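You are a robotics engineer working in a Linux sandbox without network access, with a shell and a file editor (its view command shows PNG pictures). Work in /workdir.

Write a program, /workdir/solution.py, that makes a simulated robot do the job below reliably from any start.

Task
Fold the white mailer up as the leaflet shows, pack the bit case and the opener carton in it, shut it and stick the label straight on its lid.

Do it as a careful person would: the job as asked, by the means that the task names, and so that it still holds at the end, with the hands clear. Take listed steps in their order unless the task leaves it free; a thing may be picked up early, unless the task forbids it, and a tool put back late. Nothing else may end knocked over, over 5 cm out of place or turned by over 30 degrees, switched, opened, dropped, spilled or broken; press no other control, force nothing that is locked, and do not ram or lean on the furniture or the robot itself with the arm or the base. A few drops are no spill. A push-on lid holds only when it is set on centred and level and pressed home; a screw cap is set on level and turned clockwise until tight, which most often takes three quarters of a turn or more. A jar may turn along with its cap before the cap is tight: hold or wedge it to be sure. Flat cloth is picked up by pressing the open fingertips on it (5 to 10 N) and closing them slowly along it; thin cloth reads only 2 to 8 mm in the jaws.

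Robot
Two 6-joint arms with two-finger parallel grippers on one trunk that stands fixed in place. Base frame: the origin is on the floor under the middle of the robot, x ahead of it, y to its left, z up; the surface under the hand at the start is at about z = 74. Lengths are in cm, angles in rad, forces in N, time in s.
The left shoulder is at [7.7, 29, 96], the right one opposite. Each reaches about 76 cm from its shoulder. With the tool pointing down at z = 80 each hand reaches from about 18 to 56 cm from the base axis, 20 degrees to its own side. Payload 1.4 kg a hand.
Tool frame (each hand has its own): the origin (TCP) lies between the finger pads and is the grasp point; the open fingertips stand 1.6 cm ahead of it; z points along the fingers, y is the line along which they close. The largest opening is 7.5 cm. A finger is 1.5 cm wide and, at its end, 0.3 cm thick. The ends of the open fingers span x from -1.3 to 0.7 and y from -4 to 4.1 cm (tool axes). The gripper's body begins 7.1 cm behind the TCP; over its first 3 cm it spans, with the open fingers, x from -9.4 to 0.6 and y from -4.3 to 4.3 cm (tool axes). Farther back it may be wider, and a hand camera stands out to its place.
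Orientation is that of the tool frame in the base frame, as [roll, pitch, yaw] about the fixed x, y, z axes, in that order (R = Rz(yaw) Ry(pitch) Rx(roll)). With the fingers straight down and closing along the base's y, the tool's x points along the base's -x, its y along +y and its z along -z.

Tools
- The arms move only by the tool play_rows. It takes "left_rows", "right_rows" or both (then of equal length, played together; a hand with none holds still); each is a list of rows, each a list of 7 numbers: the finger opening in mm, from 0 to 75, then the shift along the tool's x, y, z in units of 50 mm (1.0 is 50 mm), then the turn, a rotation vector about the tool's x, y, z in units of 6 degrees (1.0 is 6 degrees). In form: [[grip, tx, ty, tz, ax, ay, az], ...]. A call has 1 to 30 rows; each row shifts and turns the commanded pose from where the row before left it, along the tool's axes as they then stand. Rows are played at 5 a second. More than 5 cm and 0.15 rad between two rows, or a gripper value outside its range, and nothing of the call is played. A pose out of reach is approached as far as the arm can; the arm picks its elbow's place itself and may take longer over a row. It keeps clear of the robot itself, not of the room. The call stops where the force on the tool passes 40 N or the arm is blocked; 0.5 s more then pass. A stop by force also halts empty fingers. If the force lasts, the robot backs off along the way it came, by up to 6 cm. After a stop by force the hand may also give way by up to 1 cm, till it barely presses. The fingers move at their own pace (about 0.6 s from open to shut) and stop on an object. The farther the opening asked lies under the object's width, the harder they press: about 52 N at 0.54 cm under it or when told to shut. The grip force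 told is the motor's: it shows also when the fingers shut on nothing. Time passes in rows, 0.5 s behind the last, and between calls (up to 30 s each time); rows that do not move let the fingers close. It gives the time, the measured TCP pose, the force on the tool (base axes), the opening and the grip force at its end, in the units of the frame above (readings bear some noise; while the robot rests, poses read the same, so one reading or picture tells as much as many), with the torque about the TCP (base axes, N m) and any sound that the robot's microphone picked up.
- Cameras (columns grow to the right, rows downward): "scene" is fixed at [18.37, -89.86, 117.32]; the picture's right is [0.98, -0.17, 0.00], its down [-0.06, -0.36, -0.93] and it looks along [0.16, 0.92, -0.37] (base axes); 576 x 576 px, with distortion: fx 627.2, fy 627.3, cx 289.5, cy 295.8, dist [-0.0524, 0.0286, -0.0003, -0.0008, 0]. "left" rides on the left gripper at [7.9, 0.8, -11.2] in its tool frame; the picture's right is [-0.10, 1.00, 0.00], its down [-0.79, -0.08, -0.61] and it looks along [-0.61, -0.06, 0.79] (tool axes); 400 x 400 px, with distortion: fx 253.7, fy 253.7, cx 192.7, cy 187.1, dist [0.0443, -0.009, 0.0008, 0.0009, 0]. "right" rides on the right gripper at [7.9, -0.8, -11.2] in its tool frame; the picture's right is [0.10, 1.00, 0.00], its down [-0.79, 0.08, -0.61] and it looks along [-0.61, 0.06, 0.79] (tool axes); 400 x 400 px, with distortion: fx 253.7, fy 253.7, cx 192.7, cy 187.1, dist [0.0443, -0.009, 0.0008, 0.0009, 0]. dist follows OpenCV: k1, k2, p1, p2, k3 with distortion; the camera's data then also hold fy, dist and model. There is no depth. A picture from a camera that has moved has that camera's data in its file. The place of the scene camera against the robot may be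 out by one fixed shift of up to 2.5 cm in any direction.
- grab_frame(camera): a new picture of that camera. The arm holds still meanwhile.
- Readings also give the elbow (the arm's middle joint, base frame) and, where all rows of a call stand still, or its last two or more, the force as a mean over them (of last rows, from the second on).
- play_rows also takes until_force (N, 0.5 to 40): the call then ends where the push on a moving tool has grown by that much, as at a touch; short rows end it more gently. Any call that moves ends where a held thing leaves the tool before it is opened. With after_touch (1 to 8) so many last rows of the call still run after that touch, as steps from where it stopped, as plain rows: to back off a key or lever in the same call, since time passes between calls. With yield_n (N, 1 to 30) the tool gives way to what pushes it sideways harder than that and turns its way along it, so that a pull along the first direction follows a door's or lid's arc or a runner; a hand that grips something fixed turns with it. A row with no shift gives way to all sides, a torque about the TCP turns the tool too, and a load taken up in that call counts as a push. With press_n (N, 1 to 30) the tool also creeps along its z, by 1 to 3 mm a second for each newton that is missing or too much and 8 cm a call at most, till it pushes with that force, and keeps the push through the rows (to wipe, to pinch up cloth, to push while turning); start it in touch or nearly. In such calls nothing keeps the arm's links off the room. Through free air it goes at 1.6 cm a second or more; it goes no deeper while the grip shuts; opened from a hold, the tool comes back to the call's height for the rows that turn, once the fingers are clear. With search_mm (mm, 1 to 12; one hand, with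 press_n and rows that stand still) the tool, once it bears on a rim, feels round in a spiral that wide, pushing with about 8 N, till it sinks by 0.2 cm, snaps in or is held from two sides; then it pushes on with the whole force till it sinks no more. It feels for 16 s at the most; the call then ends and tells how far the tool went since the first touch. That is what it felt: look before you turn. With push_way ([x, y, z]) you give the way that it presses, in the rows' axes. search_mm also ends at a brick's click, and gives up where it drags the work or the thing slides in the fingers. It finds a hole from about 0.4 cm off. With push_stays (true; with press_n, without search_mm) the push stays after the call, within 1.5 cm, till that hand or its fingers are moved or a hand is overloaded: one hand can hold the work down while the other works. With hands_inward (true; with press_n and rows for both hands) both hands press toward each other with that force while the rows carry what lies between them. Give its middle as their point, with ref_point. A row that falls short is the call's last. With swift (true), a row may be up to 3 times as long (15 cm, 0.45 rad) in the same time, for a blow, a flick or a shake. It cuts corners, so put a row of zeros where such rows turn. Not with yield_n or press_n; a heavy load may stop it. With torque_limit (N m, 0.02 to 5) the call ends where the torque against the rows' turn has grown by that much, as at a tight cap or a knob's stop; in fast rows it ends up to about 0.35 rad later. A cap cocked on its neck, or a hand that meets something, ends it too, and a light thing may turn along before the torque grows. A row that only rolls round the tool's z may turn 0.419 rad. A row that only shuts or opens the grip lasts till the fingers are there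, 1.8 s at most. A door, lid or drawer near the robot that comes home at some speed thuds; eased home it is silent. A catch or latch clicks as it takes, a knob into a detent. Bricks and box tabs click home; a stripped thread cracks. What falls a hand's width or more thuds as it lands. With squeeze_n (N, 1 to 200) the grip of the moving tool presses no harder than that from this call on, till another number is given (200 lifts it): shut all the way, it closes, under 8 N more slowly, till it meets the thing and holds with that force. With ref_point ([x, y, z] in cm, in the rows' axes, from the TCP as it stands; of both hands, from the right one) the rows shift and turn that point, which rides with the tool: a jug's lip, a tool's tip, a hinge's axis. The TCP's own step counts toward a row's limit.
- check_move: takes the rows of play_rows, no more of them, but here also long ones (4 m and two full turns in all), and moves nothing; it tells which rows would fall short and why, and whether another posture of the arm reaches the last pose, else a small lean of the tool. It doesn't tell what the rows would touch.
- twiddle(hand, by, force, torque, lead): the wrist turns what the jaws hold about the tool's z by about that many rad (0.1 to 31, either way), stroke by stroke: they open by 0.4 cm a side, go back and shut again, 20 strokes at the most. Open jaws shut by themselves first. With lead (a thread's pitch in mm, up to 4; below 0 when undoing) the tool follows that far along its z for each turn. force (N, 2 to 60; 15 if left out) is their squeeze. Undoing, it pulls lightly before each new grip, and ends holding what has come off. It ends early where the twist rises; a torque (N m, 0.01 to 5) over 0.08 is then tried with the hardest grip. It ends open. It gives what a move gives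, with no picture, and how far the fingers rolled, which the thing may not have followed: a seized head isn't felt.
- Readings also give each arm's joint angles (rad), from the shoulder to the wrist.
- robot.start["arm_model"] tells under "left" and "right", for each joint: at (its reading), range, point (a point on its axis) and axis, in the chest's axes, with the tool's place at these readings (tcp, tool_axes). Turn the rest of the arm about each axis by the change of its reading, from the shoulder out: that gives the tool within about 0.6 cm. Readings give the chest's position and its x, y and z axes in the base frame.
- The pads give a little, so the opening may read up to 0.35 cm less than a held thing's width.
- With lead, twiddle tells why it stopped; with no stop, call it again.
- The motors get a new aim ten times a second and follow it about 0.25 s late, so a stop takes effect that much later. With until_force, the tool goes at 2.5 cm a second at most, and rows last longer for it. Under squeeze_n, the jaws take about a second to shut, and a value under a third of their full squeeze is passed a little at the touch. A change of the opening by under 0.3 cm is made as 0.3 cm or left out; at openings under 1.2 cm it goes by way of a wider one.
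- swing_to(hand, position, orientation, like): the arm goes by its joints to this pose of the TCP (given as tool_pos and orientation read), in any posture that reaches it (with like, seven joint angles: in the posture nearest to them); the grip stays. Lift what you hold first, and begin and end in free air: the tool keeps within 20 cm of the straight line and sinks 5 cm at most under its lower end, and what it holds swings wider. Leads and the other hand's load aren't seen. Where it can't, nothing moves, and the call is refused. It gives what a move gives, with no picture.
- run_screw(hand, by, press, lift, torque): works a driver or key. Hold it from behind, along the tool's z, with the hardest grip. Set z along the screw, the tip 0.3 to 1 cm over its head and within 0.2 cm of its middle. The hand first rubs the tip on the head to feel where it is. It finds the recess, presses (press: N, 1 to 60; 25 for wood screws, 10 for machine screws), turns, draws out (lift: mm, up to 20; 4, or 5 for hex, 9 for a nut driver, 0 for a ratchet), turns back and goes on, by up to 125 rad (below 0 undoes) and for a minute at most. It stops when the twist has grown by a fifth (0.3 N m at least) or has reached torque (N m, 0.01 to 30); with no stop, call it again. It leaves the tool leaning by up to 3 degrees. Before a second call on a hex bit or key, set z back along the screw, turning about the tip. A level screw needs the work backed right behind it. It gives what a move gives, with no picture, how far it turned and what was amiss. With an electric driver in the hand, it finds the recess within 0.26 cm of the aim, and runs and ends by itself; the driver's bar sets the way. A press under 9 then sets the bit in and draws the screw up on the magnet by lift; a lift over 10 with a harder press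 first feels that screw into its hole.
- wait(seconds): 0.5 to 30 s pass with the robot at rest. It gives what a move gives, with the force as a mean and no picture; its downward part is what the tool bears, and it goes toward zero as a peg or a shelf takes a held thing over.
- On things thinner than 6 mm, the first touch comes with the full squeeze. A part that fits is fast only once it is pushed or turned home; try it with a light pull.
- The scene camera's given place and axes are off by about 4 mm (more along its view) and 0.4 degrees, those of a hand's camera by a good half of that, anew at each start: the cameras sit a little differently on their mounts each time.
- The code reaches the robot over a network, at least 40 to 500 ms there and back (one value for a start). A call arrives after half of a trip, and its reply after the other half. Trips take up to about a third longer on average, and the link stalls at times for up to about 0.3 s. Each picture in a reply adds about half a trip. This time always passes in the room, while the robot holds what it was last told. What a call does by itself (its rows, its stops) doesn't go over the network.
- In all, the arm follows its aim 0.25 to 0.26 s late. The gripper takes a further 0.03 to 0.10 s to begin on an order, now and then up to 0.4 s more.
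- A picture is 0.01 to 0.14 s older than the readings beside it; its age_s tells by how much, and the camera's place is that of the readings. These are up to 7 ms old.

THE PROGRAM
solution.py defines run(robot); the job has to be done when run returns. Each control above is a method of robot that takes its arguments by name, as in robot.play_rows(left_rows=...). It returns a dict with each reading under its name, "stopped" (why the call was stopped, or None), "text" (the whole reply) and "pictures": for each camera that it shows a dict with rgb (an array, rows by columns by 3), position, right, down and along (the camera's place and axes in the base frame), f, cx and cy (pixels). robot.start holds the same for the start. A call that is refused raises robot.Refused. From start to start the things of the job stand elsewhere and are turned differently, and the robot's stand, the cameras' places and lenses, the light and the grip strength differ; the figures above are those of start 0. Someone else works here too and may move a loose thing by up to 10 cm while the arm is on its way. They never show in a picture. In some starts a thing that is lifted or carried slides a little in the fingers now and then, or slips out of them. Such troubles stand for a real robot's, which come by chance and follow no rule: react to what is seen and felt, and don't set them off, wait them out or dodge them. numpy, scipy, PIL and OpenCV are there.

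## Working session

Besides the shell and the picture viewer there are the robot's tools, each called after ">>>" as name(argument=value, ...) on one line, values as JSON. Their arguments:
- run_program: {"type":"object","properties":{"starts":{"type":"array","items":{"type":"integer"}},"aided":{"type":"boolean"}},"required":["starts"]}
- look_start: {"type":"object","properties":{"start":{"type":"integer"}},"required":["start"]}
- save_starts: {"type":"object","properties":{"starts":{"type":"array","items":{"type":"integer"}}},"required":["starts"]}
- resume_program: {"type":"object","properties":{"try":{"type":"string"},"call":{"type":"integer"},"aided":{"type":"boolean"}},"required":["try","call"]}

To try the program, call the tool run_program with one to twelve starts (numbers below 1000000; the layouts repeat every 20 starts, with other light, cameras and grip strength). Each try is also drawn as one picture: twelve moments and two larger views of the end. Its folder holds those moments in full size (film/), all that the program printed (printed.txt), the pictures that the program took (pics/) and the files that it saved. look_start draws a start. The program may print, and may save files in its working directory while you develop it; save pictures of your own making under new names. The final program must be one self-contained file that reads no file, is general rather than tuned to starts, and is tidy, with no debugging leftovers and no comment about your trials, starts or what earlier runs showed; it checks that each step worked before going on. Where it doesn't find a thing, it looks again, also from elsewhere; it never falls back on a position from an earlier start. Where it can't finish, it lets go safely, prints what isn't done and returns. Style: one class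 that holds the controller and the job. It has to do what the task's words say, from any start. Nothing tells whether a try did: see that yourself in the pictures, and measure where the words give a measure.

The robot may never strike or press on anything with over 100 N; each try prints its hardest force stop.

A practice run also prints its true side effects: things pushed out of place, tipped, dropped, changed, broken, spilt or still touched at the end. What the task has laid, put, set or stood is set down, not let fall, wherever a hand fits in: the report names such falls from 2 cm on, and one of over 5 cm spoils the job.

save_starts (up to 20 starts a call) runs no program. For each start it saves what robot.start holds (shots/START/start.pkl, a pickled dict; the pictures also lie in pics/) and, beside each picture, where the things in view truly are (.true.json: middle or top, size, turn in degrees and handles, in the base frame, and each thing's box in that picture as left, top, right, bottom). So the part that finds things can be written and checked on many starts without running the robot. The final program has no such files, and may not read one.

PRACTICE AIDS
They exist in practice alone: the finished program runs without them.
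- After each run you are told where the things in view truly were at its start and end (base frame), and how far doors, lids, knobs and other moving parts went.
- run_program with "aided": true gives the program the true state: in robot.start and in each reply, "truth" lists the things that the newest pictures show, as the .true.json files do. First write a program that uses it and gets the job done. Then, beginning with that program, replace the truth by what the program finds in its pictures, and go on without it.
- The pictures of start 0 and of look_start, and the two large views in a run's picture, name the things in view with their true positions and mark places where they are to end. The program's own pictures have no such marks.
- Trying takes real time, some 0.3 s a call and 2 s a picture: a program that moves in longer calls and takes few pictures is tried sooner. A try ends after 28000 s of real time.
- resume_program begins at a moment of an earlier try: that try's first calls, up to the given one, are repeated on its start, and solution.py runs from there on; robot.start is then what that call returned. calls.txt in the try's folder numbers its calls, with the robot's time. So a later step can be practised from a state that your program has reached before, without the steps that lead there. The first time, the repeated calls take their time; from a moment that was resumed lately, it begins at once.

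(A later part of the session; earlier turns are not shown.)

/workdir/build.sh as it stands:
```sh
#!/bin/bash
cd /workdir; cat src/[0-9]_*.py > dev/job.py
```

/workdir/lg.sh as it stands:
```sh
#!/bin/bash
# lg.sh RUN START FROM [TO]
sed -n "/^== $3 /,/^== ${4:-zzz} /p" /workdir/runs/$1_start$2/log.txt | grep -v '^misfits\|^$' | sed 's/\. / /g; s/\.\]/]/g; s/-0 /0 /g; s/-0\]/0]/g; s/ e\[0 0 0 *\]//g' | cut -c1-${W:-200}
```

```bash
cd /workdir && W=210 ./lg.sh 121 13 wings; cat runs/121_start13/printed.txt
```

```text
== wings call 411
413 [619] swing_lid:1665 L[3.7 11.8 10.8] e[-0.3 0.1 0 ] F[-3 0 2] o5.51 R[4 -11.8 10.7] e[0 -0.1 -0.1] F[-4 0 2] o5.48 | b[-0.5  0.7  1.2  3.8] o[-0.1  1.2  3.1  2.8] box[0   0.1  0.2]
415 [621] swing_lid:1666 L[4.3 6.4 11.2] e[0.1 0.1 0.3] F[-1 2 2] o5.51 R[3.9 -6.5 10.9] e[-0.3 -0.2 0 ] F[-2 -1 0] o5.48 | Lwing 129 Rwing 118
417 [622] swing_lid:1668 L[3.5 5.8 10.9] e[0 0.1 0.1] F[2 2 -3] o3.1 R[3.5 -5.8 10.7] e[0 -0.1 -0.1] F[4 -2 -1] o3.19 | Lwing 134 Rwing 129 box[0.2 0.1 0.2]
419 [624] swing_lid:1668 L[3.8 5.3 11 ] e[-0.1 0.2 0.1] F[-1 1 -1] o2.41 R[3.8 -5.2 10.8] e[-0.1 -0.1 -0.1] F[-3 -2 2] o2.38 | lid 17 Lwing 149 Rwing 144
421 [625] swing_lid:1668 L[4.2 4.8 11.1] e[0 0.2 0.1] F[-3 3 2] o1.71 R[4.1 -4.7 10.8] e[-0.1 -0.1 -0.1] F[-4 -2 1] o1.71 | Lwing 161 Rwing 157 box[ 0.2  0.3 -0.7]
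423 [627] swing_lid:1670 L[5.9 4.8 11.3] e[0 0 0.1] F[-4 0 0] o2.06 R[5.7 -4.8 11.2] e[-0.1 0 0 ] F[-2 -1 2] o1.86 | lid 6 Lwing 164 Rwing 161 box[ 0.7  0.4 -1 ]
425 [629] swing_lid:1670 L[7.7 5 11.2] e[0.3 0.1 0.2] F[-3 0 2] o2.06 R[7.5 -4.8 11.2] e[0.1 0 0.2] F[-7 -1 2] o2.2 | lid -8 Rwing 159 b[-0.7  0.7  1.5  3.7] box[ 0.9  0.4 -0.7]t2
427 [630] swing_lid:1670 L[9 4.9 10.7] e[0.3 0.1 0.4] F[-3 0 2] o2.06 R[8.6 -4.9 10.5] e[-0.1 -0.1 0.1] F[-7 -2 3] o2.17 | lid -18 Rwing 162 b[-0.6  0.5  1.9  3.8] o[0  1  3.7 2.8] box[1  0.4 0.1]t6
428 [635] swing_lid:1671 | box[1  0.4 0.1]t6
430 [637] swing_lid:1672 L[6.8 10.4 11.3] F[1 1 -1] o3.94 R[6.8 -10.5 11.1] e[0 -0.1 -0.2] F[7 0 -1] o3.97 | Lwing 98 Rwing 96 b[-0.6  0.5  1.2  5.1] o[-0.3  0.9  3.1  5.1] box[ 2.2 0   0.9]
432 [638] swing_lid:1674 L[6.9 11.6 16.2] e[0.1 0.2 -0.1] F[-1 -1 -2] o3.94 R[6.9 -11.5 15.9] e[0 -0.1 -0.4] F[-1 1 -2] o3.97 | lid -3
434 [641] swing_lid:1676 L[-0.8 20.9 14.9] e[0.2 -0.1 -0.1] F[4 1 1] o7.51 R[-1.1 -20.8 15 ] e[-0.1 0.2 0 ] F[5 0 2] o7.48 
437 LOOK swing_lid:1677 [42.3 11.2 14 ] lid-2 Rwing92 w0.09 268/380 off0.5 ERR [0 -0.1 -0.6] Lwing-5 Rwing-4 Router-4
438 [643] stand_box:1586 L[-1.1 21 15.2] e[-0.1 0 0.2] F[-4 0 -2] o7.51 R[-1 -21 15.2] e[0 0 0.2] F[-5 -1 -1] o7.48 | box[0.1 0.1 0.6]
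441 LOOK stand_box:1588 [42.4 11.2 14.3] w0.10 290/399 off0.6 ERR [0.1 -0.1 -0.2] Lwing-4 Rwing-5 Router-4
442 [647] hold_by_side:1550 L[-1 9.1 8.1] e[0 0.1 0.1] F[0 0 2] o3.51 | tuck 62 b[-0.7  1.8  1.2  5.7] o[-0.1 -1.9  3.1  7.7] box[ 0.2  0.1 -0.4]
443 [648] hold_by_side:1551 L[-0.6 8.9 3.2] e[0.4 -0.1 0.2] F[-1 1 6] o3.51 | lid 8 b[-0.5  1.8  1.9  5.7] o[ 0.2 -1.9  3.6  6.7] box[ 0.2  0.1 -0.4]t6
444 [649] hold_by_side:1552 L[-0.6 9 3.2] e[0.4 0 0.2] F[-1 1 6] o0.87 | Lwing 87 box[ 0.3  0.1 -0.4]t6
445 [652] hold_by_side:1557 R[-11.5 -36.8 18 ] e[0 -0.2 0 ] F[2 -1 0] o7.48 | box[ 0.3  0.1 -0.4]t6
446 [652] hold_by_side:1558 L[-0.9 9.1 3.5] e[0.1 0.1 -0.1] F[3 -2 -4] o0.84 | box[0   0.3  0.3]t7
447 [654] hold_by_side:1560 L[-1 9.3 3 ] e[0 0.3 0 ] F[-8 2 17] o0.84 | Lwing 89 box[0.2 0.6 1 ]t6
448 [655] stand_box:1591 L[-0.7 9.2 3.2] e[0.3 0.2 0.2] F[-5 3 6] o0.84 | box[0.4 0.5 0.6]t6
449 [656] stand_box:1592 L[-0.7 9.2 3.2] e[0.3 0.2 0.2] F[-2 1 4] o3.45 | lid 4 Lwing 96 b[-0.7  1.9  1.2  7.3] o[0  -1.7  3.1  8.3] box[ 0.8  0.6 -1.7]
450 [658] stand_box:1593 L[-1.2 9.2 10.7] e[-0.2 0.2 -0.3] F[0 1 -3] o3.45 | lid 1 tuck 58
451 [661] stand_box:1594 L[-1.1 21 15.2] e[-0.1 0 0.2] F[-3 -1 -1] o7.45 R[-1 -21.1 15.3] e[0 -0.1 0.3] F[-3 -1 -1] o7.48 
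454 LOOK stand_box:1595 [39.8 9.7 5 ] lid3 w0.08 305/414 off-2.0 ERR [0.1 0.1 -0.4] tuck-7 Linner-4 Router-4
455 [663] centre_carton:1620 R[-2.6 -36.2 17.9] e[0.4 -0.2 -0.1] F[4 1 1] o7.48 | box[-0.1 -0.1  0.3]
456 [666] centre_carton:1621 L[0 0 8.1] e[-0.3 0 0.1] F[-4 2 1] o6.55 | lid -4
458 [669] centre_carton:1626 L[0.3 -0.2 2.9] e[0.2 -0.2 0 ] F[0 1 2] o6.55 | lid -6 box[ 0.1 -0.1  1.5]
459 [672] lift:1188 L[0.3 -0.1 2.8] e[0.2 -0.1 -0.1] F[3 -1 1] o4.15 | o[ 0.4 -1.8  3.1  6.2]
460 [672] lift:1190 L[0.1 0 5.5] e[0 0 -0.3] F[0 -1 -3] o4.15 | lid -3 o[ 0.2 -1.5  5.8  6.2]
461 [674] centre_carton:1628 L[0.5 0 5.8] e[0.2 0 -0.1] F[-5 2 -1] o4.15 | o[ 0.3 -1.6  6.1 -1.8]
463 [675] set_down:1209 L[1 1.8 3.7] e[0.3 0 0.1] F[0 -2 2] o4.15 | lid -5 o[ 0.6  0.1  4.1 -5.8] box[ 0.2 -0.1  1.5]t1
465 [677] set_down:1209 L[1.4 1.9 2.8] e[0.2 -0.1 0.1] F[1 -1 2] o4.15 | lid -9 o[1.4 0  3.2 7.7] box[0.3 0  1.9]t1
466 [678] set_down:1210 L[1.5 1.8 2.7] e[0.3 -0.1 0.1] F[0 -1 2] o5.13 | box[0.3 0  1.9]t1
467 [679] set_down:1212 L[1 2.1 9.8] e[-0.2 0.1 -0.2] F[-1 -1 -4] o5.13 | tuck 47 box[ 0.9 -0.1  4.3]
468 [681] centre_carton:1630 L[-3.6 13.9 13 ] e[0.4 -0.1 0 ] F[5 -1 1] o5.13 | lid -3
469 [683] centre_carton:1631 L[-1.2 21 15 ] e[-0.2 0 0 ] F[4 1 0] o7.51 R[-1.5 -20.8 15 ] e[-0.5 0.2 0 ] F[-4 -1 -1] o7.48 
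472 LOOK centre_carton:1632 [40.8 9.7 8.7] lid-1 w0.10 267/372 off-0.4 ERR [0.1 0 -0.7] Lwing-4 Linner-4 Rwing-4 Router-4
474 [686] swing_lid:1665 L[6.3 12 11.3] e[0.2 0 0 ] F[0 1 1] o5.51 R[6.2 -11.9 11.3] e[0.1 0.2 0 ] F[-5 1 2] o5.48 | box[-0.1  0   0.7]
476 [688] swing_lid:1666 L[6.5 6.5 11.5] e[0.2 -0.1 0.2] F[2 2 0] o5.51 R[6.2 -6.6 11.2] e[-0.1 0 0 ] F[0 -1 1] o5.48 | Lwing 132 Rwing 123
478 [689] swing_lid:1668 L[5.9 5.7 11.4] e[0.1 -0.2 0 ] F[2 1 -2] o3.39 R[6 -6.1 11.2] e[0.3 -0.2 -0.1] F[5 0 -2] o3.48 | Lwing 142 Rwing 126 box[0.4 0.2 2.5]
480 [690] swing_lid:1668 L[6.2 5.1 11.4] e[-0.1 -0.2 0.2] F[-2 1 1] o2.81 R[6.4 -5.4 11.2] e[0.1 -0.2 0 ] F[-5 -3 2] o2.81 | Lwing 155 Rwing 136 box[0.6 0.7 1.8]
482 [692] swing_lid:1668 L[6.7 4.7 11.4] e[0.1 -0.1 0.2] F[-6 1 2] o2.26 R[6.9 -5 11.3] e[0.2 -0.2 0.1] F[-4 -2 1] o2.23 | Lwing 164 Rwing 152
484 [694] swing_lid:1670 L[4.9 4.5 11 ] e[-0.1 -0.2 0 ] F[3 1 0] o1.86 R[5.3 -4.7 10.9] e[0.3 -0.1 -0.2] F[4 -1 -3] o1.68 | lid 13 Rwing 158 box[0.3 0.6 1.1]
486 [696] swing_lid:1670 L[3.6 4.4 10.6] e[0.1 -0.2 0.1] F[2 0 -2] o1.51 R[3.7 -4.6 10.4] e[0.2 0 0 ] F[3 -1 -1] o1.39 | lid 26 Lwing 166 Rwing 161 b[-1   1.8  1.2  9 ] o[ 0.9  0.1  3.1 10 ] box[0.2 0.7 0 ]
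488 [698] swing_lid:1670 L[2.5 4.3 9.8] e[0.1 -0.3 0.4] F[1 3 1] o1.28 R[2.5 -4.5 9.6] e[0.1 0.1 0.2] F[0 -2 2] o1.39 | lid 41 Rwing 163
489 [703] swing_lid:1671 
491 [704] swing_lid:1672 L[3.3 9.9 10.1] e[0.1 -0.1 -0.2] F[-3 -1 0] o4.0 R[3.3 -10 10.2] e[0.1 0 -0.1] F[0 1 -4] o4.0 | back 89 lid 16 Lwing 100 Rwing 97 box[0.5 1  1.9]
493 [706] swing_lid:1674 L[3.1 10.9 15 ] e[0 -0.2 -0.3] F[0 -1 -2] o4.0 R[3.1 -11 15.2] e[0 0 -0.1] F[-1 2 -2] o4.0 
495 [709] swing_lid:1676 L[-0.9 20.9 15.2] e[0.1 -0.1 0.2] F[0 1 -2] o7.51 R[-0.9 -20.8 14.9] e[0.1 0.2 -0.1] F[-2 0 -2] o7.51 
498 LOOK swing_lid:1677 [41.1 10.8 10.2] Lwing92 w0.10 270/371 ERR [0 0.1 -0.3] Lwing-8 Linner-4 Router-4
== shut call 498
499 [713] lower_lid:1697 L[5.9 1.2 15.1] e[0 0 0.3] F[5 0 0] o0.0 R[2 -5.4 19.7] e[0 -0.2 0.2] F[-6 -3 -2] o0.0 | box[0  -0.1  0.3]
500 [717] lower_lid:1700 R[-1.6 -1 15.5] e[0.1 0.2 0.1] F[5 2 1] o0.0 | lid 34 tuck 58
501 [719] lower_lid:1702 L[1.6 1 13.1] e[0.4 -0.2 0 ] F[5 0 0] o0.0 
502 [720] lower_lid:1703 L[0.5 1 12.3] e[0.6 -0.2 0.2] F[4 0 1] o0.0 R[-2.9 -1 14.2] e[0 0.2 -0.1] F[5 1 1] o0.0 | lid 44
503 [724] lower_lid:1705 L[0.3 1.1 12.2] e[0.5 -0.1 0.1] F[2 1 0] o0.0 R[-4.1 -1 9.6] e[-0.5 0.2 0 ] F[-7 -3 3] o0.0 | tuck 112
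504 [726] lower_lid:1709 L[0.1 1 11.8] e[0.5 -0.2 0.2] F[4 0 0] o0.0 R[-4.1 -1 9.1] e[-0.5 0.2 -0.1] F[-1 -2 3] o0.0 | lid 47
505 [726] lower_lid:1709 L[-0.3 1 11.4] e[0.6 -0.2 0.2] F[3 1 1] o0.0 R[-4.2 -1.3 8.5] e[-0.4 -0.1 0 ] F[-3 1 2] o0.0 | lid 52 tuck 114
506 [728] lower_lid:1709 L[-0.8 1 10.7] e[0.5 -0.2 0.2] F[3 0 3] o0.0 R[-4.3 -1.4 7.9] e[-0.3 -0.2 -0.2] F[-2 0 2] o0.0 | lid 58
507 [728] lower_lid:1709 L[-1.5 1.1 10.2] e[0.1 -0.1 0.1] F[3 0 4] o0.0 R[-4.5 -1.4 7.6] e[-0.1 -0.2 -0.2] F[-1 0 0] o0.0 | lid 64 tuck 110 box[ 0.1 -0.1  1.4]
508 [729] lower_lid:1709 L[-2.1 1.2 9.8] e[-0.4 0 0.1] F[2 0 4] o0.0 R[-4.6 -1.4 7.4] e[0 -0.2 -0.3] F[1 2 -2] o0.0 | lid 69 tuck 103 box[ 0.3 0   2.5]
509 [732] lower_lid:1711 R[-7 -7.7 12.2] e[1 0.3 0.2] F[3 2 -1] o0.0 | b[-1.3  1.7  1.2  7.9] o[0.6 0.1 3.1 8.9]
510 [734] shut:1721 L[-3.3 1.9 6.4] e[-0.9 0.7 -0.7] F[1 3 18] o0.0 | lid 92 tuck 88
511 [741] shut:1722 
512 [744] shut:1724 L[0.1 1.7 12.3] e[-0.8 0.5 -0.7] F[-4 1 0] o0.0 
513 [746] shut:1726 L[-1.9 21.4 14.8] e[-0.9 0.4 -0.2] F[1 -1 -1] o7.51 R[-0.5 -20.8 15.5] e[0.5 0.2 0.5] F[-5 0 -1] o7.51 
516 LOOK shut:1727 [41.5 10.8 12.3] w0.07 304/369 ERR [0.1 0 -0.4] Lwing-10 Linner-4 Rwing-6 Router-4
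== end call 516
```

```bash
cd /workdir && ls && ./build.sh && wc -l src/*.py dev/job.py && cat src/4_steps.py
```

```text
build.sh
crop.sh
dev
last.sh
lg.sh
log.txt
pics
runs
sheet.sh
shots
solution.py
src
src_c13
src_c14
src_c18
start0
sum.sh
tmp
   378 src/1_geometry.py
   421 src/2_vision.py
   354 src/3_control.py
   722 src/4_steps.py
  1875 dev/job.py
  3750 total
    # ------------------------------------------------------------ making room

    def item_grasp(self, item, target):
        """Tool axes, in the item's frame, and the target frame that leave the left arm most room to move."""
        choices = []
        for end, target_end, pitch in itertools.product((0, 180), (0, 180), (15, 30, 0, -12, 42)):
            axes, there = tool(end, pitch), target + vec(0, 0, target_end)
            room = min(self.slack(LEFT, [(z * EZ, axes) for z in (0.6, 9)], frame) for frame in (item, there))
            choices.append((room - abs(pitch - 15) / 500, axes, there))
        return max(choices, key=lambda choice: choice[0])[1:]

    def item_frame(self, name, near, level=0):
        """The frame, turned like the given one, in which the left camera sees the whole item; None if it does not."""
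        seen = spot(self.shoot(LEFT), name, level)
        if seen and seen[1] < 1.6:
            return vec(*seen[0][:2], near[2] + wrap(seen[0][2] - near[2], 180))
        return None

    def pick(self, name, target):
        """Grip the item and lift it a little. Returns the tool axes, and the target frame for that grip."""
        def check():
            seen = self.item_frame(name, item)
            self.expect(seen is not None and (np.abs(seen - item) < (1.2, 1.2, 10)).all(), f'the {name} has moved')

        item = self.items[name] = self.find(LEFT, name, self.items.get(name))
        axes, there = self.item_grasp(item, target)
        self.fly(LEFT, (7 * EZ, axes), (3.2 * EZ, axes), grip=75, frame=item)
        check()
        self.go(LEFT, (0.7 * EZ, axes), step=0.3, frame=item, until_force=15)
        check()
        self.lift(name, item, axes, 0)
        return axes, there

    def lift(self, name, frame, axes, level):
        self.pinch(LEFT, f'the {name}', *SIZES[name][1] + vec(-0.5, 0.3), squeeze_n=ITEMS[name])
        self.carried = name, axes, self.tip(LEFT)[0][2] - level
        self.carry([((level + 3.7) * EZ, axes)], frame)

    def carry(self, ways, frame, step=2.5):
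        """Move the held item; if it slips out, note where that was."""
        name = self.carried[0]
        self.go(LEFT, *ways, step=step, frame=frame, loaded=True)
        if not self.holds(LEFT, *SIZES[name][1] + vec(-0.5, 0.3)):
            self.items[name], self.carried = self.tip(LEFT, ORIGIN)[0] * (1, 1, 0), None
            self.expect(False, f'the {name} slipped from the fingers')

    def set_down(self, frame, level):
        """Lower the item that hangs over the frame, and look twice on the way for where it sits in the fingers."""
        name, axes, overhang = self.carried
        aim = frame
        for height in (level + overhang + 0.8, level + min(overhang, 0.6) - 0.1):
            point = self.tip(LEFT, frame)[0]
            seen = self.item_frame(name, frame, point[2] - overhang)
            if seen is not None:
                aim = vec(*to_base(frame, point)[:2], aim[2]) + frame - seen
            self.carry([(point[2] * EZ, axes), (height * EZ, axes)], aim, step=1.2)
        self.set_grip(10 * self.opening(LEFT) + 10, LEFT, squeeze_n=200)
        self.items[name], self.carried = frame, None
        self.go(LEFT, (10 * EZ, axes), free=True, frame=aim)

    def clear_table(self):
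        """Set the things to be packed aside if they lie where the mailer will be folded."""
        def corners(name, frame):
            return to_base(frame, SIZES[name] * list(itertools.product((-.5, 0, .5), (-.5, .5), (0,))))[:, :2]

        places = self.items
        places.update({name: self.find(LEFT, name, places.get(name)) for name in ITEMS})
        for (name, other), wish in zip(itertools.permutations(ITEMS), ((36, 34, 0), (49, 34, 0))):
            if corners(name, places[name])[:, 1].min() > 30:
                continue
            taken = np.vstack([corners(other, places[other]), to_base(self.box, RIM_POINTS)[:, :2]])
            sites = [vec(x, *site) for x in range(35, 56, 2) for site in ((35, 0), (39, 0), (37.5, 90))]
            site = max(sites, key=lambda site: min(np.linalg.norm(
                corners(name, site)[:, None] - taken, axis=2).min(), 3.3) - 0.03 * np.abs(site - wish).sum())
            axes, site = self.pick(name, site)
            self.carry(self.swing(LEFT, (3.7 * EZ, axes), site), site)
            self.set_down(site, 0)

    def slide(self, target):
        """Slide the flat blank towards the target frame, with the fingertips of both hands on its side flaps."""
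        def touch(hand, part=0, z=0):
            point, axes = sided(hand, (3.5, 12, CARD + 0.3 + z), -60, 8, 0)
            return to_base(self.box + (target - self.box) * part, point) - TABLE * EZ, axes

        def dragged(hand):
            ways = [touch(hand, part) for part in np.linspace(0, 1.15, 6)]
            lead = (ways[-1][0] - ways[0][0]) / max(gap(ways[0], ways[-1])[0], 1)
            return [shifted(way, *1.5 * lead) for way in ways]

        self.both(lambda hand: self.swing(hand, touch(hand, z=6), ORIGIN) + [touch(hand, z=1.2)],
                  grip=0, step=4, free=True, frame=ORIGIN)
        self.both(lambda hand: [touch(hand)] * 6, frame=ORIGIN, press_n=3)
        self.both(dragged, step=1.2, frame=ORIGIN, press_n=3)
        self.box = target.copy()
        for hand in HANDS:
            self.rest(hand)
        self.both(lambda hand: [shifted(self.aim(hand), z=z) for z in (2, 7)], free=True)

    def centre(self):
        """Bring the flat blank square in front of the robot, and near, so that its far end is clear of the leaflet."""
        for _ in range(10):
            self.look_flat()
            if (np.abs(self.box - FLAT_PLACE) < (0.9, 2, 4)).all():
                return
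            self.slide(FLAT_PLACE)
        self.expect(False, 'the flat mailer does not slide')

    # ------------------------------------------------------------ front and back walls

    def lift_wing(self, radius):
        """Crease the left wing so that it stands clear of the table and a finger fits under it."""
        axes = tool(14, 25, -8)

        def finger(y, z):
            way = by_finger((vec(17.5, y, z), axes), np.sign(axes[1, 1]), 45)
            return way[0] + 0.6 * axes[:, 0] * np.sign(axes[2, 0]), axes

        self.fly(LEFT, finger(14.1, 8), finger(14.1, 1.2), grip=45)
        hold = vec(15.5, 2, 0.6), tool(20, 26, 34)
        self.press(RIGHT, self.swing(RIGHT, shifted(hold, -1.5, -2, 7)) + [hold], 18, grip=0, step=4)
        self.go(LEFT, finger(14.1, -0.7), step=0.5)
        level = self.tip(LEFT)[0][2] - finger(14.1, 0)[0][2] + 0.12
        self.go(LEFT, finger(14.1, level), finger(8.15 + radius, level), step=0.5)
        self.go(LEFT, *[finger(4.4 + radius + 3.75 * cos(angle), level + 5.03 * sin(angle))
                        for angle in (1.5, 3, 4.5, 6, *np.linspace(8, 50, 7))], finger(14.8, 5), step=1.2)
        self.go(RIGHT, hold, shifted(hold, x=-2, z=5), free=True)
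        self.folds['left wing'] = 14
        self.withdraw(*HANDS)
        self.look(WING_DOUBTS)

    def raise_lid(self):
        """Lift the lid by its wing till it stays off the table, then swing it upright on a finger and pinch it."""
        def under(x, y, z):
            return by_finger((vec(x, y, z), tool(22, 0, -68)), 1, 75)

        self.fly(LEFT, under(15.5, 17, 7), under(15.5, 16, 1.5), grip=75)
        hold = vec(-3.5, -7, 0.65), tool(90, 44)
        self.press(RIGHT, self.swing(RIGHT, shifted(hold, z=5.5)) + [hold], 22, grip=50)
        wing = self.folds['left wing']
        self.go(LEFT, under(15.5, 15, 0.3), under(17, wing_reach(wing), 0.3), step=0.7)
        self.go(LEFT, *[lid_lift(angle, wing=wing) for angle in range(6, 49, 6)], step=2)
        self.wait(2)
        self.go(LEFT, *[lid_lift(angle, wing=wing) for angle in (40, 30, 20, 10, 4)], lid_lift(4), step=2)
        self.go(LEFT, *[lid_lift(angle) for angle in (*range(12, 67, 9), 75, 85, 96)], step=2)
        for grip in (50, 25, 0):
            self.go(LEFT, lid_lift(96, grip), grip=grip)
        self.expect(self.holds(LEFT), 'the left hand missed the lid')
        self.go(LEFT, lid_pinch(98, 98, 7))
        self.go(RIGHT, shifted(hold, z=1), shifted(hold, -2, -6, 7.5), free=True)
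        self.folds.update({'back': 85, 'lid': 12, 'left wing': 6})

    def lid_angles(self):
        """The angles of the back wall and the lid from the table."""
        return self.folds['back'], self.folds['back'] + self.folds['lid']

    def take_lid(self, way):
        if gap(self.tip(LEFT), way)[0] > 3:
            self.fly(LEFT, shifted(way, y=11, z=2), grip=75)
        self.go(LEFT, way, step=1.5)
        self.pinch(LEFT, 'the lid')

    def drag_blank(self):
        """Take the blank by its upright lid to where it is folded; the floor trails behind the lid."""
        self.withdraw(RIGHT)
        target, trail = FIRST_PLACE + (-0.3, -0.3, 1), vec(4, 2.5, 3)
        for _ in range(3):
            self.box = target + trail
            self.go(LEFT, lid_pinch(98, 98, 2), step=1.5)
            self.expect(self.holds(LEFT), 'the lid slipped from the fingers')
            self.box = target.copy()
            self.withdraw(RIGHT)
            self.look({'back': (75, 85, 95), 'lid': (-10, 5, 20)})
            if (np.abs(self.box - target) < (0.8, 1.5, 4)).all():
                break
            trail += target - self.box

    def fold_back_wall(self):
        """Overbend the back wall so that it stays upright, and bend the lid back out of the way."""
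        if self.folds['back'] < 35:
            if self.folds['back'] < 6:
                self.centre()
                for radius in (2.6, 2.1, 1.7):
                    if self.folds['left wing'] < 10:
                        self.lift_wing(radius)
                self.expect(self.folds['left wing'] >= 10, 'the wing slips off the finger')
            self.raise_lid()
        else:
            back, lid = self.lid_angles()
            self.take_lid(lid_pinch(back, lid))
            self.go(LEFT, *[lid_pinch(*angles, 7) for angles in np.linspace((back, lid), (98, 98), 6)], step=1.5)
        self.drag_blank()
        self.go(LEFT, *[lid_pinch(angle, angle, 7) for angle in np.linspace(100, 137, 9)], step=1.5)
        self.folds.update(back=136, lid=2)
        self.look()
        self.expect(self.holds(LEFT) and abs(self.folds['back'] - 136) < 12, 'the back wall does not follow the lid')
        clear = vec(2, -14, 14), tool(65, 30, 4)
        self.fly(RIGHT, clear, back_push(136, off=4), grip=0, step=2.5)
        self.go(RIGHT, back_push(136), back_push(141, 12), step=1)
        self.move({LEFT: [lid_pinch(149, 137), lid_pinch(157, 135)], RIGHT: [back_push(149, 20), back_push(157, 28)]},
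                  step=0.5)
        self.wait(2)
        self.go(LEFT, *[lid_pinch(154, lid) for lid in (127, 117, 107)], step=1)
        self.wait(4)
        self.go(LEFT, lid_pinch(154, 127))
        self.move({LEFT: [lid_pinch(147, 121, 3), lid_pinch(139, 115, 7)],
                   RIGHT: [back_push(149, 14), back_push(141, 8)]}, step=0.5)
        self.go(RIGHT, back_push(138, off=4), clear, free=True)
        self.go(LEFT, *[lid_pinch(angle, angle - 24, 4) for angle in np.linspace(134, 96, 8)], step=2)
        self.go(LEFT, lid_pinch(96, 72), grip=50)
        self.folds.update({'back': 95, 'lid': -30, 'left wing': 10, 'left back ear': -42, 'right back ear': -42})
        self.withdraw(RIGHT)
        self.look()
        self.expect(self.folds['back'] > 84 and self.folds['lid'] < -12, 'the back wall springs back')

    def raise_front_wall(self):
        """Lift the blank by its lid to get a finger under the front wall, and turn that wall upright."""
        back = self.folds['back']
        lid = back + self.folds['lid'] + 5

        def held(lift):
            return shifted(lid_pinch(back, lid), z=lift)

        def wall(angle, force=0, radius=3.3):
            return front_pinch(angle, force, radius, pitch=26, y=-5)

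        def scoop(x, z):
            return vec(x, -5, z) + 3.75 * slope(46), wall(44)[1]

        self.take_lid(held(0))
        self.fly(RIGHT, (vec(-9, -9, 12), wall(70)[1]), scoop(-12.4, 3), scoop(-12.4, 0.9), grip=75, step=2.5)
        self.go(LEFT, held(3), held(6.8), step=1.5)
        self.go(RIGHT, scoop(-9.3, 0.9), step=1)
        self.go(LEFT, held(0.8), step=1.2)
        for grip in (50, 25, 0):
            self.go(RIGHT, blend(wall(44)[:2], scoop(-9.3, 0.9), grip / 75), grip=grip)
        self.expect(self.holds(RIGHT), 'the right hand missed the front wall')
        self.go(LEFT, held(0.3), grip=45)
        self.go(RIGHT, wall(50, 6), *[wall(angle, 10) for angle in (60, 75, 90)], step=1.5)
        self.go(LEFT, shifted(held(0), y=9, z=3), free=True)
        self.folds['front'] = 87
        self.withdraw(LEFT)
        self.box[0] += 1.5
        self.look()

    def fold_front_wall(self):
        """Overbend the front wall while the left hand holds the floor down, and keep hold of that wall."""
        if self.folds['front'] < 38:
            self.raise_front_wall()
        hold = vec(2.6, 5.5, 0.65), tool(-90, 32, 8)
        self.fly(LEFT, shifted(hold, -2.6, 9.5, 9.5), shifted(hold, z=2.5), grip=0, step=2.5)
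        self.press(LEFT, [hold], 23)
        if self.holds(RIGHT):
            self.go(RIGHT, front_pinch(88, 0, 3.8, 26, -5))
            self.set_grip(20, RIGHT)
            self.go(RIGHT, front_pinch(72, 0, 4.5, 26, -5), free=True)
        self.go(RIGHT, front_pinch(60, 0, 8, 26, -5), free=True)
        self.go(RIGHT, front_push(30, radius=7.5), front_push(30), grip=0, free=True)
        self.go(RIGHT, *[front_push(angle) for angle in np.linspace(50, 138, 9)],
                front_push(146, 14), front_push(156, 27), step=1.5)
        self.wait(6)
        self.go(RIGHT, *[front_push(angle) for angle in np.linspace(142, 72, 8)])
        self.folds.update({'front': 92, 'left front ear': -38, 'right front ear': -38})
        self.go(RIGHT, front_pinch(75, radius=8.5), free=True)
        self.take_front_wall()
        self.go(LEFT, shifted(hold, z=1), shifted(hold, -1.6, 0.5, 8.5), shifted(hold, -2, 10, 12), free=True)

    def take_front_wall(self):
        angle = self.folds['front']
        self.fly(RIGHT, front_pinch(angle, radius=8.5), step=2.5)
        self.set_grip(35, RIGHT)
        self.go(RIGHT, front_pinch(angle), step=1.5)
        self.pinch(RIGHT, 'the front wall')
        self.go(RIGHT, front_pinch(92, 10))

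    # ------------------------------------------------------------ side walls

    def fold_ears(self, hand):
        """Overbend the two ears on this hand's side, so that they stay turned in."""
        def back(angle, turned=None):
            turned = angle if turned is None else turned
            axes = sided(hand, ORIGIN, np.interp(turned, [-50, 30, 100], [0, 12, 35]),
< truncated lines 307-478 >
...ifted(beside, z=6), (9.7 * EZ, axes)], place)
            self.set_down(place, LEVELS[name])
        else:
            self.fly(LEFT, (12 * EZ, tool(-90, 0)), grip=75)
        seen = spot(self.shoot(LEFT), name, LEVELS[name])
        self.go(LEFT, shifted(self.aim(LEFT), x=-1, y=18), step=4, free=True)
        if not seen or np.linalg.norm(seen[0][:2] - self.box[:2]) > 5:
            self.items[name] = vec(*to_base(self.box, 20 * EY)[:2], 0)
            self.expect(False, f'the {name} is not in the box')

    def centre_carton(self):
        """Take the packed carton up again and put it in the middle, where the lid's wings pass its ends."""
        name, place, axes = 'opener carton', self.packing_place(), tool(0, 15)
        approach = [(to_frame(place, to_base(self.box, point)), axes) for point in ((-4, 14, 13), (-3, 0, 12))]
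        self.withdraw(RIGHT, to=PARKED)
        self.fly(LEFT, *approach, (8 * EZ, axes), grip=66, frame=place)
        seen = spot(self.shoot(LEFT), name, LEVELS[name])
        self.expect(seen and abs(wrap(seen[0][2] - place[2], 180)) < 20, f'the {name} does not lie along the box')
        carton = vec(*to_base(place, to_frame(place, (*seen[0][:2], TABLE)) * EY)[:2], place[2])
        carton[2] += wrap(seen[0][2] - place[2], 180)
        self.go(LEFT, (8 * EZ, axes), ((LEVELS[name] + 0.7) * EZ, axes), step=0.5, frame=carton, until_force=15)
        self.lift(name, carton, axes, LEVELS[name])
        self.carry([((LEVELS[name] + 3.7) * EZ, axes)], place)
        self.set_down(place, LEVELS[name])
        self.go(LEFT, *approach[::-1], free=True, frame=place)
        self.withdraw(*HANDS)
        self.look()

    def crease_wings(self):
        """Pinch both wings and twist each in turn, while the other hand steadies the lid."""
        back, lid = self.lid_angles()

        def wing(hand, angle, **offsets):
            return wing_pinch(hand, back, lid, angle, **offsets)

        self.both(lambda hand: self.swing(hand, wing(hand, 28, aside=3.5, along=11)) + [wing(hand, 28, aside=2)],
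                  grip=75)
        self.both(lambda hand: [wing(hand, 28), wing(hand, 35)], step=1.2)
        self.set_grip(0, LEFT, RIGHT)
        self.expect(self.holds(LEFT) and self.holds(RIGHT), 'a hand missed its wing')
        self.move({LEFT: [wing(LEFT, angle) for angle in np.linspace(45, 120, 9)], RIGHT: [wing(RIGHT, 40)]})
        self.wait(3)
        self.move({LEFT: [wing(LEFT, angle) for angle in np.linspace(110, 45, 8)],
                   RIGHT: [wing(RIGHT, angle) for angle in np.linspace(40, 120, 9)]})
        self.wait(3)
        self.move({LEFT: [wing(LEFT, angle) for angle in np.linspace(50, 65, 6)],
                   RIGHT: [wing(RIGHT, angle) for angle in np.linspace(110, 65, 6)]})
        self.set_grip(30, LEFT, RIGHT)
        self.both(lambda hand: [wing(hand, 65, depth=8), wing(hand, 50, depth=10)], free=True)
        self.folds.update({'left wing': 62, 'right wing': 62})

    def swing_lid(self, angle, rest):
        """Clamp both wings against the lid, so that they stay square, and bend the lid; it springs back to rest."""
        back, lid = np.minimum(self.lid_angles(), 137)

        def clamp(places, grip=None, **options):
            ways = {hand: [wing_clamp(hand, back, *place, grip) for place in places] for hand in HANDS}
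            self.both(lambda hand: [way for way, _ in ways[hand]], grip=ways[LEFT][-1][1], **options)

        clamp([(lid, 11.5, 3.5)], 55)
        clamp([(lid, 8.5, 3.5), (lid, 6.1, 3.3)], 55, step=1)
        for y, over in ((5.6, 2.8), (5, 2), (4.6, 1.3)):
            clamp([(lid, y, over)], step=0.5)
        for part in np.linspace(lid, angle, 13)[1:].reshape(3, 4):
            clamp([(between, 4.6, 1.3) for between in part])
        self.wait(4)
        clamp([(angle + (rest - angle) * part, y, over)
               for part, y, over in ((0.2, 5.8, 2.8), (0.55, 8, 3.2), (0.7, 10, 3.2))], 40, step=1.2)
        self.both(lambda hand: [shifted(self.aim(hand), y=SIDE[hand], z=5)], free=True)
        self.folds.update({'back': 87, 'lid': rest - 87, 'left wing': 95, 'right wing': 95})
        self.withdraw(*HANDS)
        self.look(WINGS_DOUBTS)

    def fold_wings(self):
        """Turn the wings in and leave the lid leaning forwards; if it leans that way already, open it first."""
        if self.folds['lid'] > 0:
            self.swing_lid(52, 70)
        self.stand_box()
        if abs(self.carton_offset) > 0.8:
            self.centre_carton()
        if min(self.folds[f'{hand} wing'] for hand in HANDS) < 45:
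            self.crease_wings()
            self.look()
        self.swing_lid(135, 105)
        self.expect(min(self.folds[f'{hand} wing'] for hand in HANDS) > 83, 'the wings spring back')
        self.expect(abs(self.carton_offset) < 1, 'the opener carton has slid under a wing')

    def lower_lid(self):
        """Lower the lid with the left hand while the right steers the tuck flap in behind the front wall."""
        back, lid, tuck = 88, self.lid_angles()[1], self.folds['tuck']
        start = tuck_push(back, lid, tuck, 1.2)
        self.move({LEFT: self.swing(LEFT, (vec(10, 12, 14), tool(-90, 45))) + [lid_push(back, lid, off=2.5)],
                   RIGHT: self.swing(RIGHT, shifted(start, y=-14, z=1)) + [shifted(start, y=-4, z=2)]},
                  grip=0, free=True)
        self.go(RIGHT, shifted(start, z=0.7), *[tuck_push(back, angle, tuck + 0.35 * (angle - lid), 1.2)
                                                for angle in np.linspace(lid, 126, 5)], step=1)
        self.go(LEFT, lid_push(back, 122, off=2), lid_push(back, 122), lid_push(back, 128), step=0.8)
        self.move({LEFT: [lid_push(back, angle) for angle in (132, 136, 140)],
                   RIGHT: [tuck_push(back, angle, tuck + 8, 1.2) for angle in (130, 132, 134)]}, step=0.8)
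        self.move({LEFT: [lid_push(back, 140)],
                   RIGHT: [tuck_push(back, 136, tuck - 12, 2.5), tuck_push(back, 139, tuck - 10),
                           *[tuck_push(back, 139, angle) for angle in np.linspace(tuck, 118, 6)]]}, step=0.7, free=True)
        for angle, bend, radius in ((142, 120, 3.8), (147, 120, 3.6), (152, 118, 3.3), (156, 114, 2.9), (159, 109, 2.5)):
            self.move({LEFT: [lid_push(back, angle + 1.5)], RIGHT: [tuck_push(back, angle, bend, radius)]},
                      step=0.5, free=True)
        self.go(RIGHT, shifted(self.aim(RIGHT), x=-2, z=0.6), (vec(-8, -8, 12), self.aim(RIGHT)[1]), step=1)

    def shut(self):
        """Lower the lid, press it home and feel that it is down. A lid that has sprung out is creased anew."""
        if 30 < self.folds['lid'] < 59:
            self.fold_wings()
        if self.folds['lid'] < 59:
            self.lower_lid()
        else:
            self.fly(LEFT, (vec(2, 12, 15), tool(-90, 45)), lid_push(88, 135), lid_push(88, 150), grip=0)
        self.go(LEFT, *[lid_push(88, angle) for angle in (167, 174, 180)], lid_push(88, 180, 15), step=0.5)
        self.wait(6)
        down = self.tip(LEFT)[0][2] < LID_TOP + 0.95
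        self.go(LEFT, *[lid_push(88, angle) for angle in (180, 170, 160, 130)], step=0.7)
        self.folds.update({'back': 89, 'lid': 92, 'tuck': 88, 'left wing': 90, 'right wing': 90})
        self.withdraw(*HANDS)
        self.look(LID_DOUBTS)
        self.expect(down and self.folds['lid'] > 82, 'the lid does not shut')

    # ------------------------------------------------------------ the label

    def label_grasp(self, label):
        """The droop and the hold that leave the right arm most room both to peel the label and to lay it."""
        def room(choice):
            grip = vec(LABEL_GRIP, 0, LABEL_HEIGHT), label_axes(choice[0], choice[1][2])
            peel = [shifted(grip, x=x, z=z) for x, z in ((-4, 4), (-4, 0.8), (0, 0), (1, 8))]
            lay = [label_way(*choice, 7), label_way(*choice, 0.7), shifted(label_way(*choice, 1.8), x=-3)]
            return min(self.slack(RIGHT, peel, label), self.slack(RIGHT, lay, self.box), 0.2) - choice[0] / 500

        return max(((droop, vec(LABEL_GRIP, 0, skew)) for droop in range(25, 61, 5) for skew in range(10, 56, 5)),
                   key=room)

    def peel_label(self):
        label = self.find(RIGHT, 'label')
        droop, hold = self.label_grasp(label)
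        grip = vec(LABEL_GRIP, 0, LABEL_HEIGHT), label_axes(droop, hold[2])
        self.fly(RIGHT, shifted(grip, x=-4, z=4), shifted(grip, x=-4, z=0.8), grip=30, frame=label)
        self.go(RIGHT, shifted(grip, x=-2, z=0.3), grip, step=0.8, frame=label, until_force=20)
        self.set_grip(0, RIGHT)
        self.go(RIGHT, *[shifted(grip, x=x, z=z) for x, z in ((0, 1), (0.3, 2.5), (0.8, 4.5), (1, 7), (0, 9))],
                step=0.6, frame=label)
        shot = self.shoot(RIGHT)
        points = to_base(label, list(itertools.product((1, 2, 3), (-2, 0, 2), [LABEL_HEIGHT])))
        self.expect((sample(shot['light'], project(shot, points)) > 0).mean() < 0.3, 'the label stayed on its feeder')
        self.label_hold = droop, hold

    def measure_hold(self, hold):
        """Show the label to the left camera, to see how it really sits in the right hand."""
        self.fly(RIGHT, (vec(40, -9, 11), rot_z(65) @ label_axes(18, 0)), step=2.5, frame=ORIGIN)
        point, axes = self.tip(RIGHT, ORIGIN)
        plane = axes @ label_axes(0, hold[2]).T @ rot_y(4)
        for view in (tool(-60, 20), tool(-35, 18)):
            self.fly(LEFT, (point - hold[0] * plane[:, 0] - 12 * view[:, 2], view), grip=75, frame=ORIGIN)
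            seen = spot(seen_from(self.shoot_past_fingers(LEFT), point + TABLE * EZ, plane), 'label')
            if seen and seen[1] < 0.8 and np.linalg.norm(seen[0][:2] - VIEW_CENTRE[:2]) < 5:
                hold = vec(*to_frame(seen[0], VIEW_CENTRE)[:2], hold[2] - seen[0][2])
                break
        self.withdraw(LEFT)
        return hold

    def lay_label(self):
        """Lay the label down from its far end, hold that end down with the left hand and let go."""
        droop, hold = self.label_hold
        hold = self.measure_hold(hold)
        self.look()
        self.fly(RIGHT, label_way(droop, hold, 8), step=2.5)
        touch = (SIZES['label'][0] / 2 - hold[0]) * sin(droop)
        self.go(RIGHT, *[label_way(droop, hold, height) for height in np.linspace(touch + 0.5, 0.7, 5)], step=0.5)
        self.fly(LEFT, lid_touch(LEFT, 3, 9, 5), lid_touch(LEFT, 2.8, z=2), grip=0)
        self.go(LEFT, lid_touch(LEFT, 2.8), lid_touch(LEFT, 2.8, force=6), step=0.6)
        release = label_way(droop, hold, 1.2)
        self.go(RIGHT, release, grip=12)
        self.label_hold = None
        self.go(RIGHT, shifted(release, x=-3, z=0.6), step=0.5, free=True)
        self.go(RIGHT, shifted(release, x=-3, z=4), free=True)

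    def stick_label(self):
        """Lay the label, rub it flat while the right hand holds the box, and see that its print is on the lid."""
        if self.label_hold:
            self.lay_label()
        self.withdraw(RIGHT)
        self.press(RIGHT, [lid_touch(RIGHT, 0, -6, 4), lid_touch(RIGHT, 0, -5.4)], 13, grip=0)
        for y in (0, 1.8, -1.8):
            self.go(LEFT, *[lid_touch(LEFT, x, y, z, force) for x, z, force in (
                (3.2, 0.8, 0), (3.2, 0, 0), (3.2, 0, 4), (-3.6, 0, 4), (-3.6, 0, 0), (-3.6, 0.8, 0))], step=1)
        self.go(LEFT, lid_touch(LEFT, -3, z=3), lid_touch(LEFT, 0, 12, 8), free=True)
        self.go(RIGHT, lid_touch(RIGHT, 0, -5.4), lid_touch(RIGHT, 0, -6, 4), free=True)
        self.withdraw(*HANDS)
        self.look(LID_DOUBTS)
        self.expect(self.folds['lid'] > 82, 'the lid has come open')
        centre = to_base(self.box, LABEL_PLACE)
        self.fly(LEFT, self.overlook(LEFT, centre - TABLE * EZ, 12), frame=ORIGIN)
        shot = seen_from(self.shoot(LEFT), centre, rot_z(self.box[2]))
        light = top_view(shot, shot['light'], VIEW_CENTRE[0] + np.arange(-4, 4, 0.1), np.arange(-3, 3, 0.1), 0)
        self.withdraw(LEFT)
        self.expect((light < cv2.blur(light, (15, 15)) - 0.1).mean() > 0.04, 'the label is not seen on the lid')

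    # ------------------------------------------------------------ the whole job

    def prepare(self):
        self.find_blank()
        self.survey(WIDE_STATIONS)

    def square_blank(self):
        self.centre()
        self.survey(CLOSE_STATIONS)

    def steps(self):
        """Each step's name, its method, and the angles at which a failed attempt may leave its folds."""
        return [
            ('find the mailer', self.prepare, None),
            ('make room', self.clear_table, None),
            ('square the mailer', self.square_blank, None),
            ('fold the back wall', self.fold_back_wall,
             {'back': range(0, 110, 12), 'lid': range(-30, 31, 15), **WING_DOUBTS}),
            ('fold the front wall', self.fold_front_wall, {'front': range(0, 110, 12)}),
            ('fold the left side', lambda: self.fold_side(LEFT), side_doubts(LEFT)),
            ('fold the right side', lambda: self.fold_side(RIGHT), side_doubts(RIGHT)),
            ('crease the tuck flap', self.crease_tuck, {'tuck': range(0, 70, 15)}),
            ('pack the bit case', lambda: self.pack('bit case'), {}),
            ('pack the opener carton', lambda: self.pack('opener carton'), {}),
            ('fold the wings', self.fold_wings, WINGS_DOUBTS),
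            ('shut the lid', self.shut, LID_DOUBTS),
            ('peel the label', self.peel_label, {}),
            ('stick the label on', self.stick_label, None)]

    def let_go(self):
        """Put back what is being carried and take both hands off the work."""
        if self.carried:
            name, axes, _ = self.carried
            self.carry([shifted(self.tip(LEFT), z=10 - self.tip(LEFT)[0][2])], self.box)
            self.carry(self.swing(LEFT, (10 * EZ, axes), self.items[name]), self.items[name])
            self.set_down(self.items[name], 0)
        for hand in HANDS:
            self.back_out(hand)

    def attempt(self, name, *actions):
        try:
            for action in actions:
                action()
        except (RuntimeError, self.robot.Refused) as trouble:
            print(f'Trying to {name}: {trouble}.')
            return False
        return True

    def complete(self, name, step, doubts):
        """Do a step; after a failure, let go, see how things stand and take it up again."""
        def review():
            if doubts is not None:
                self.withdraw(*HANDS)
                self.look(doubts)

        return self.attempt(name, step) or any(self.attempt(name, self.let_go, review, step) for _ in range(5))

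    def run(self):
        steps = self.steps()
        while steps and self.complete(*steps[0]):
            del steps[0]
        if steps:
            any(self.attempt('let go', self.let_go) for _ in range(3))
            print('Not done: ' + ', '.join(name for name, *_ in steps) + '.')


def run(robot):
    MailerJob(robot).run()
```

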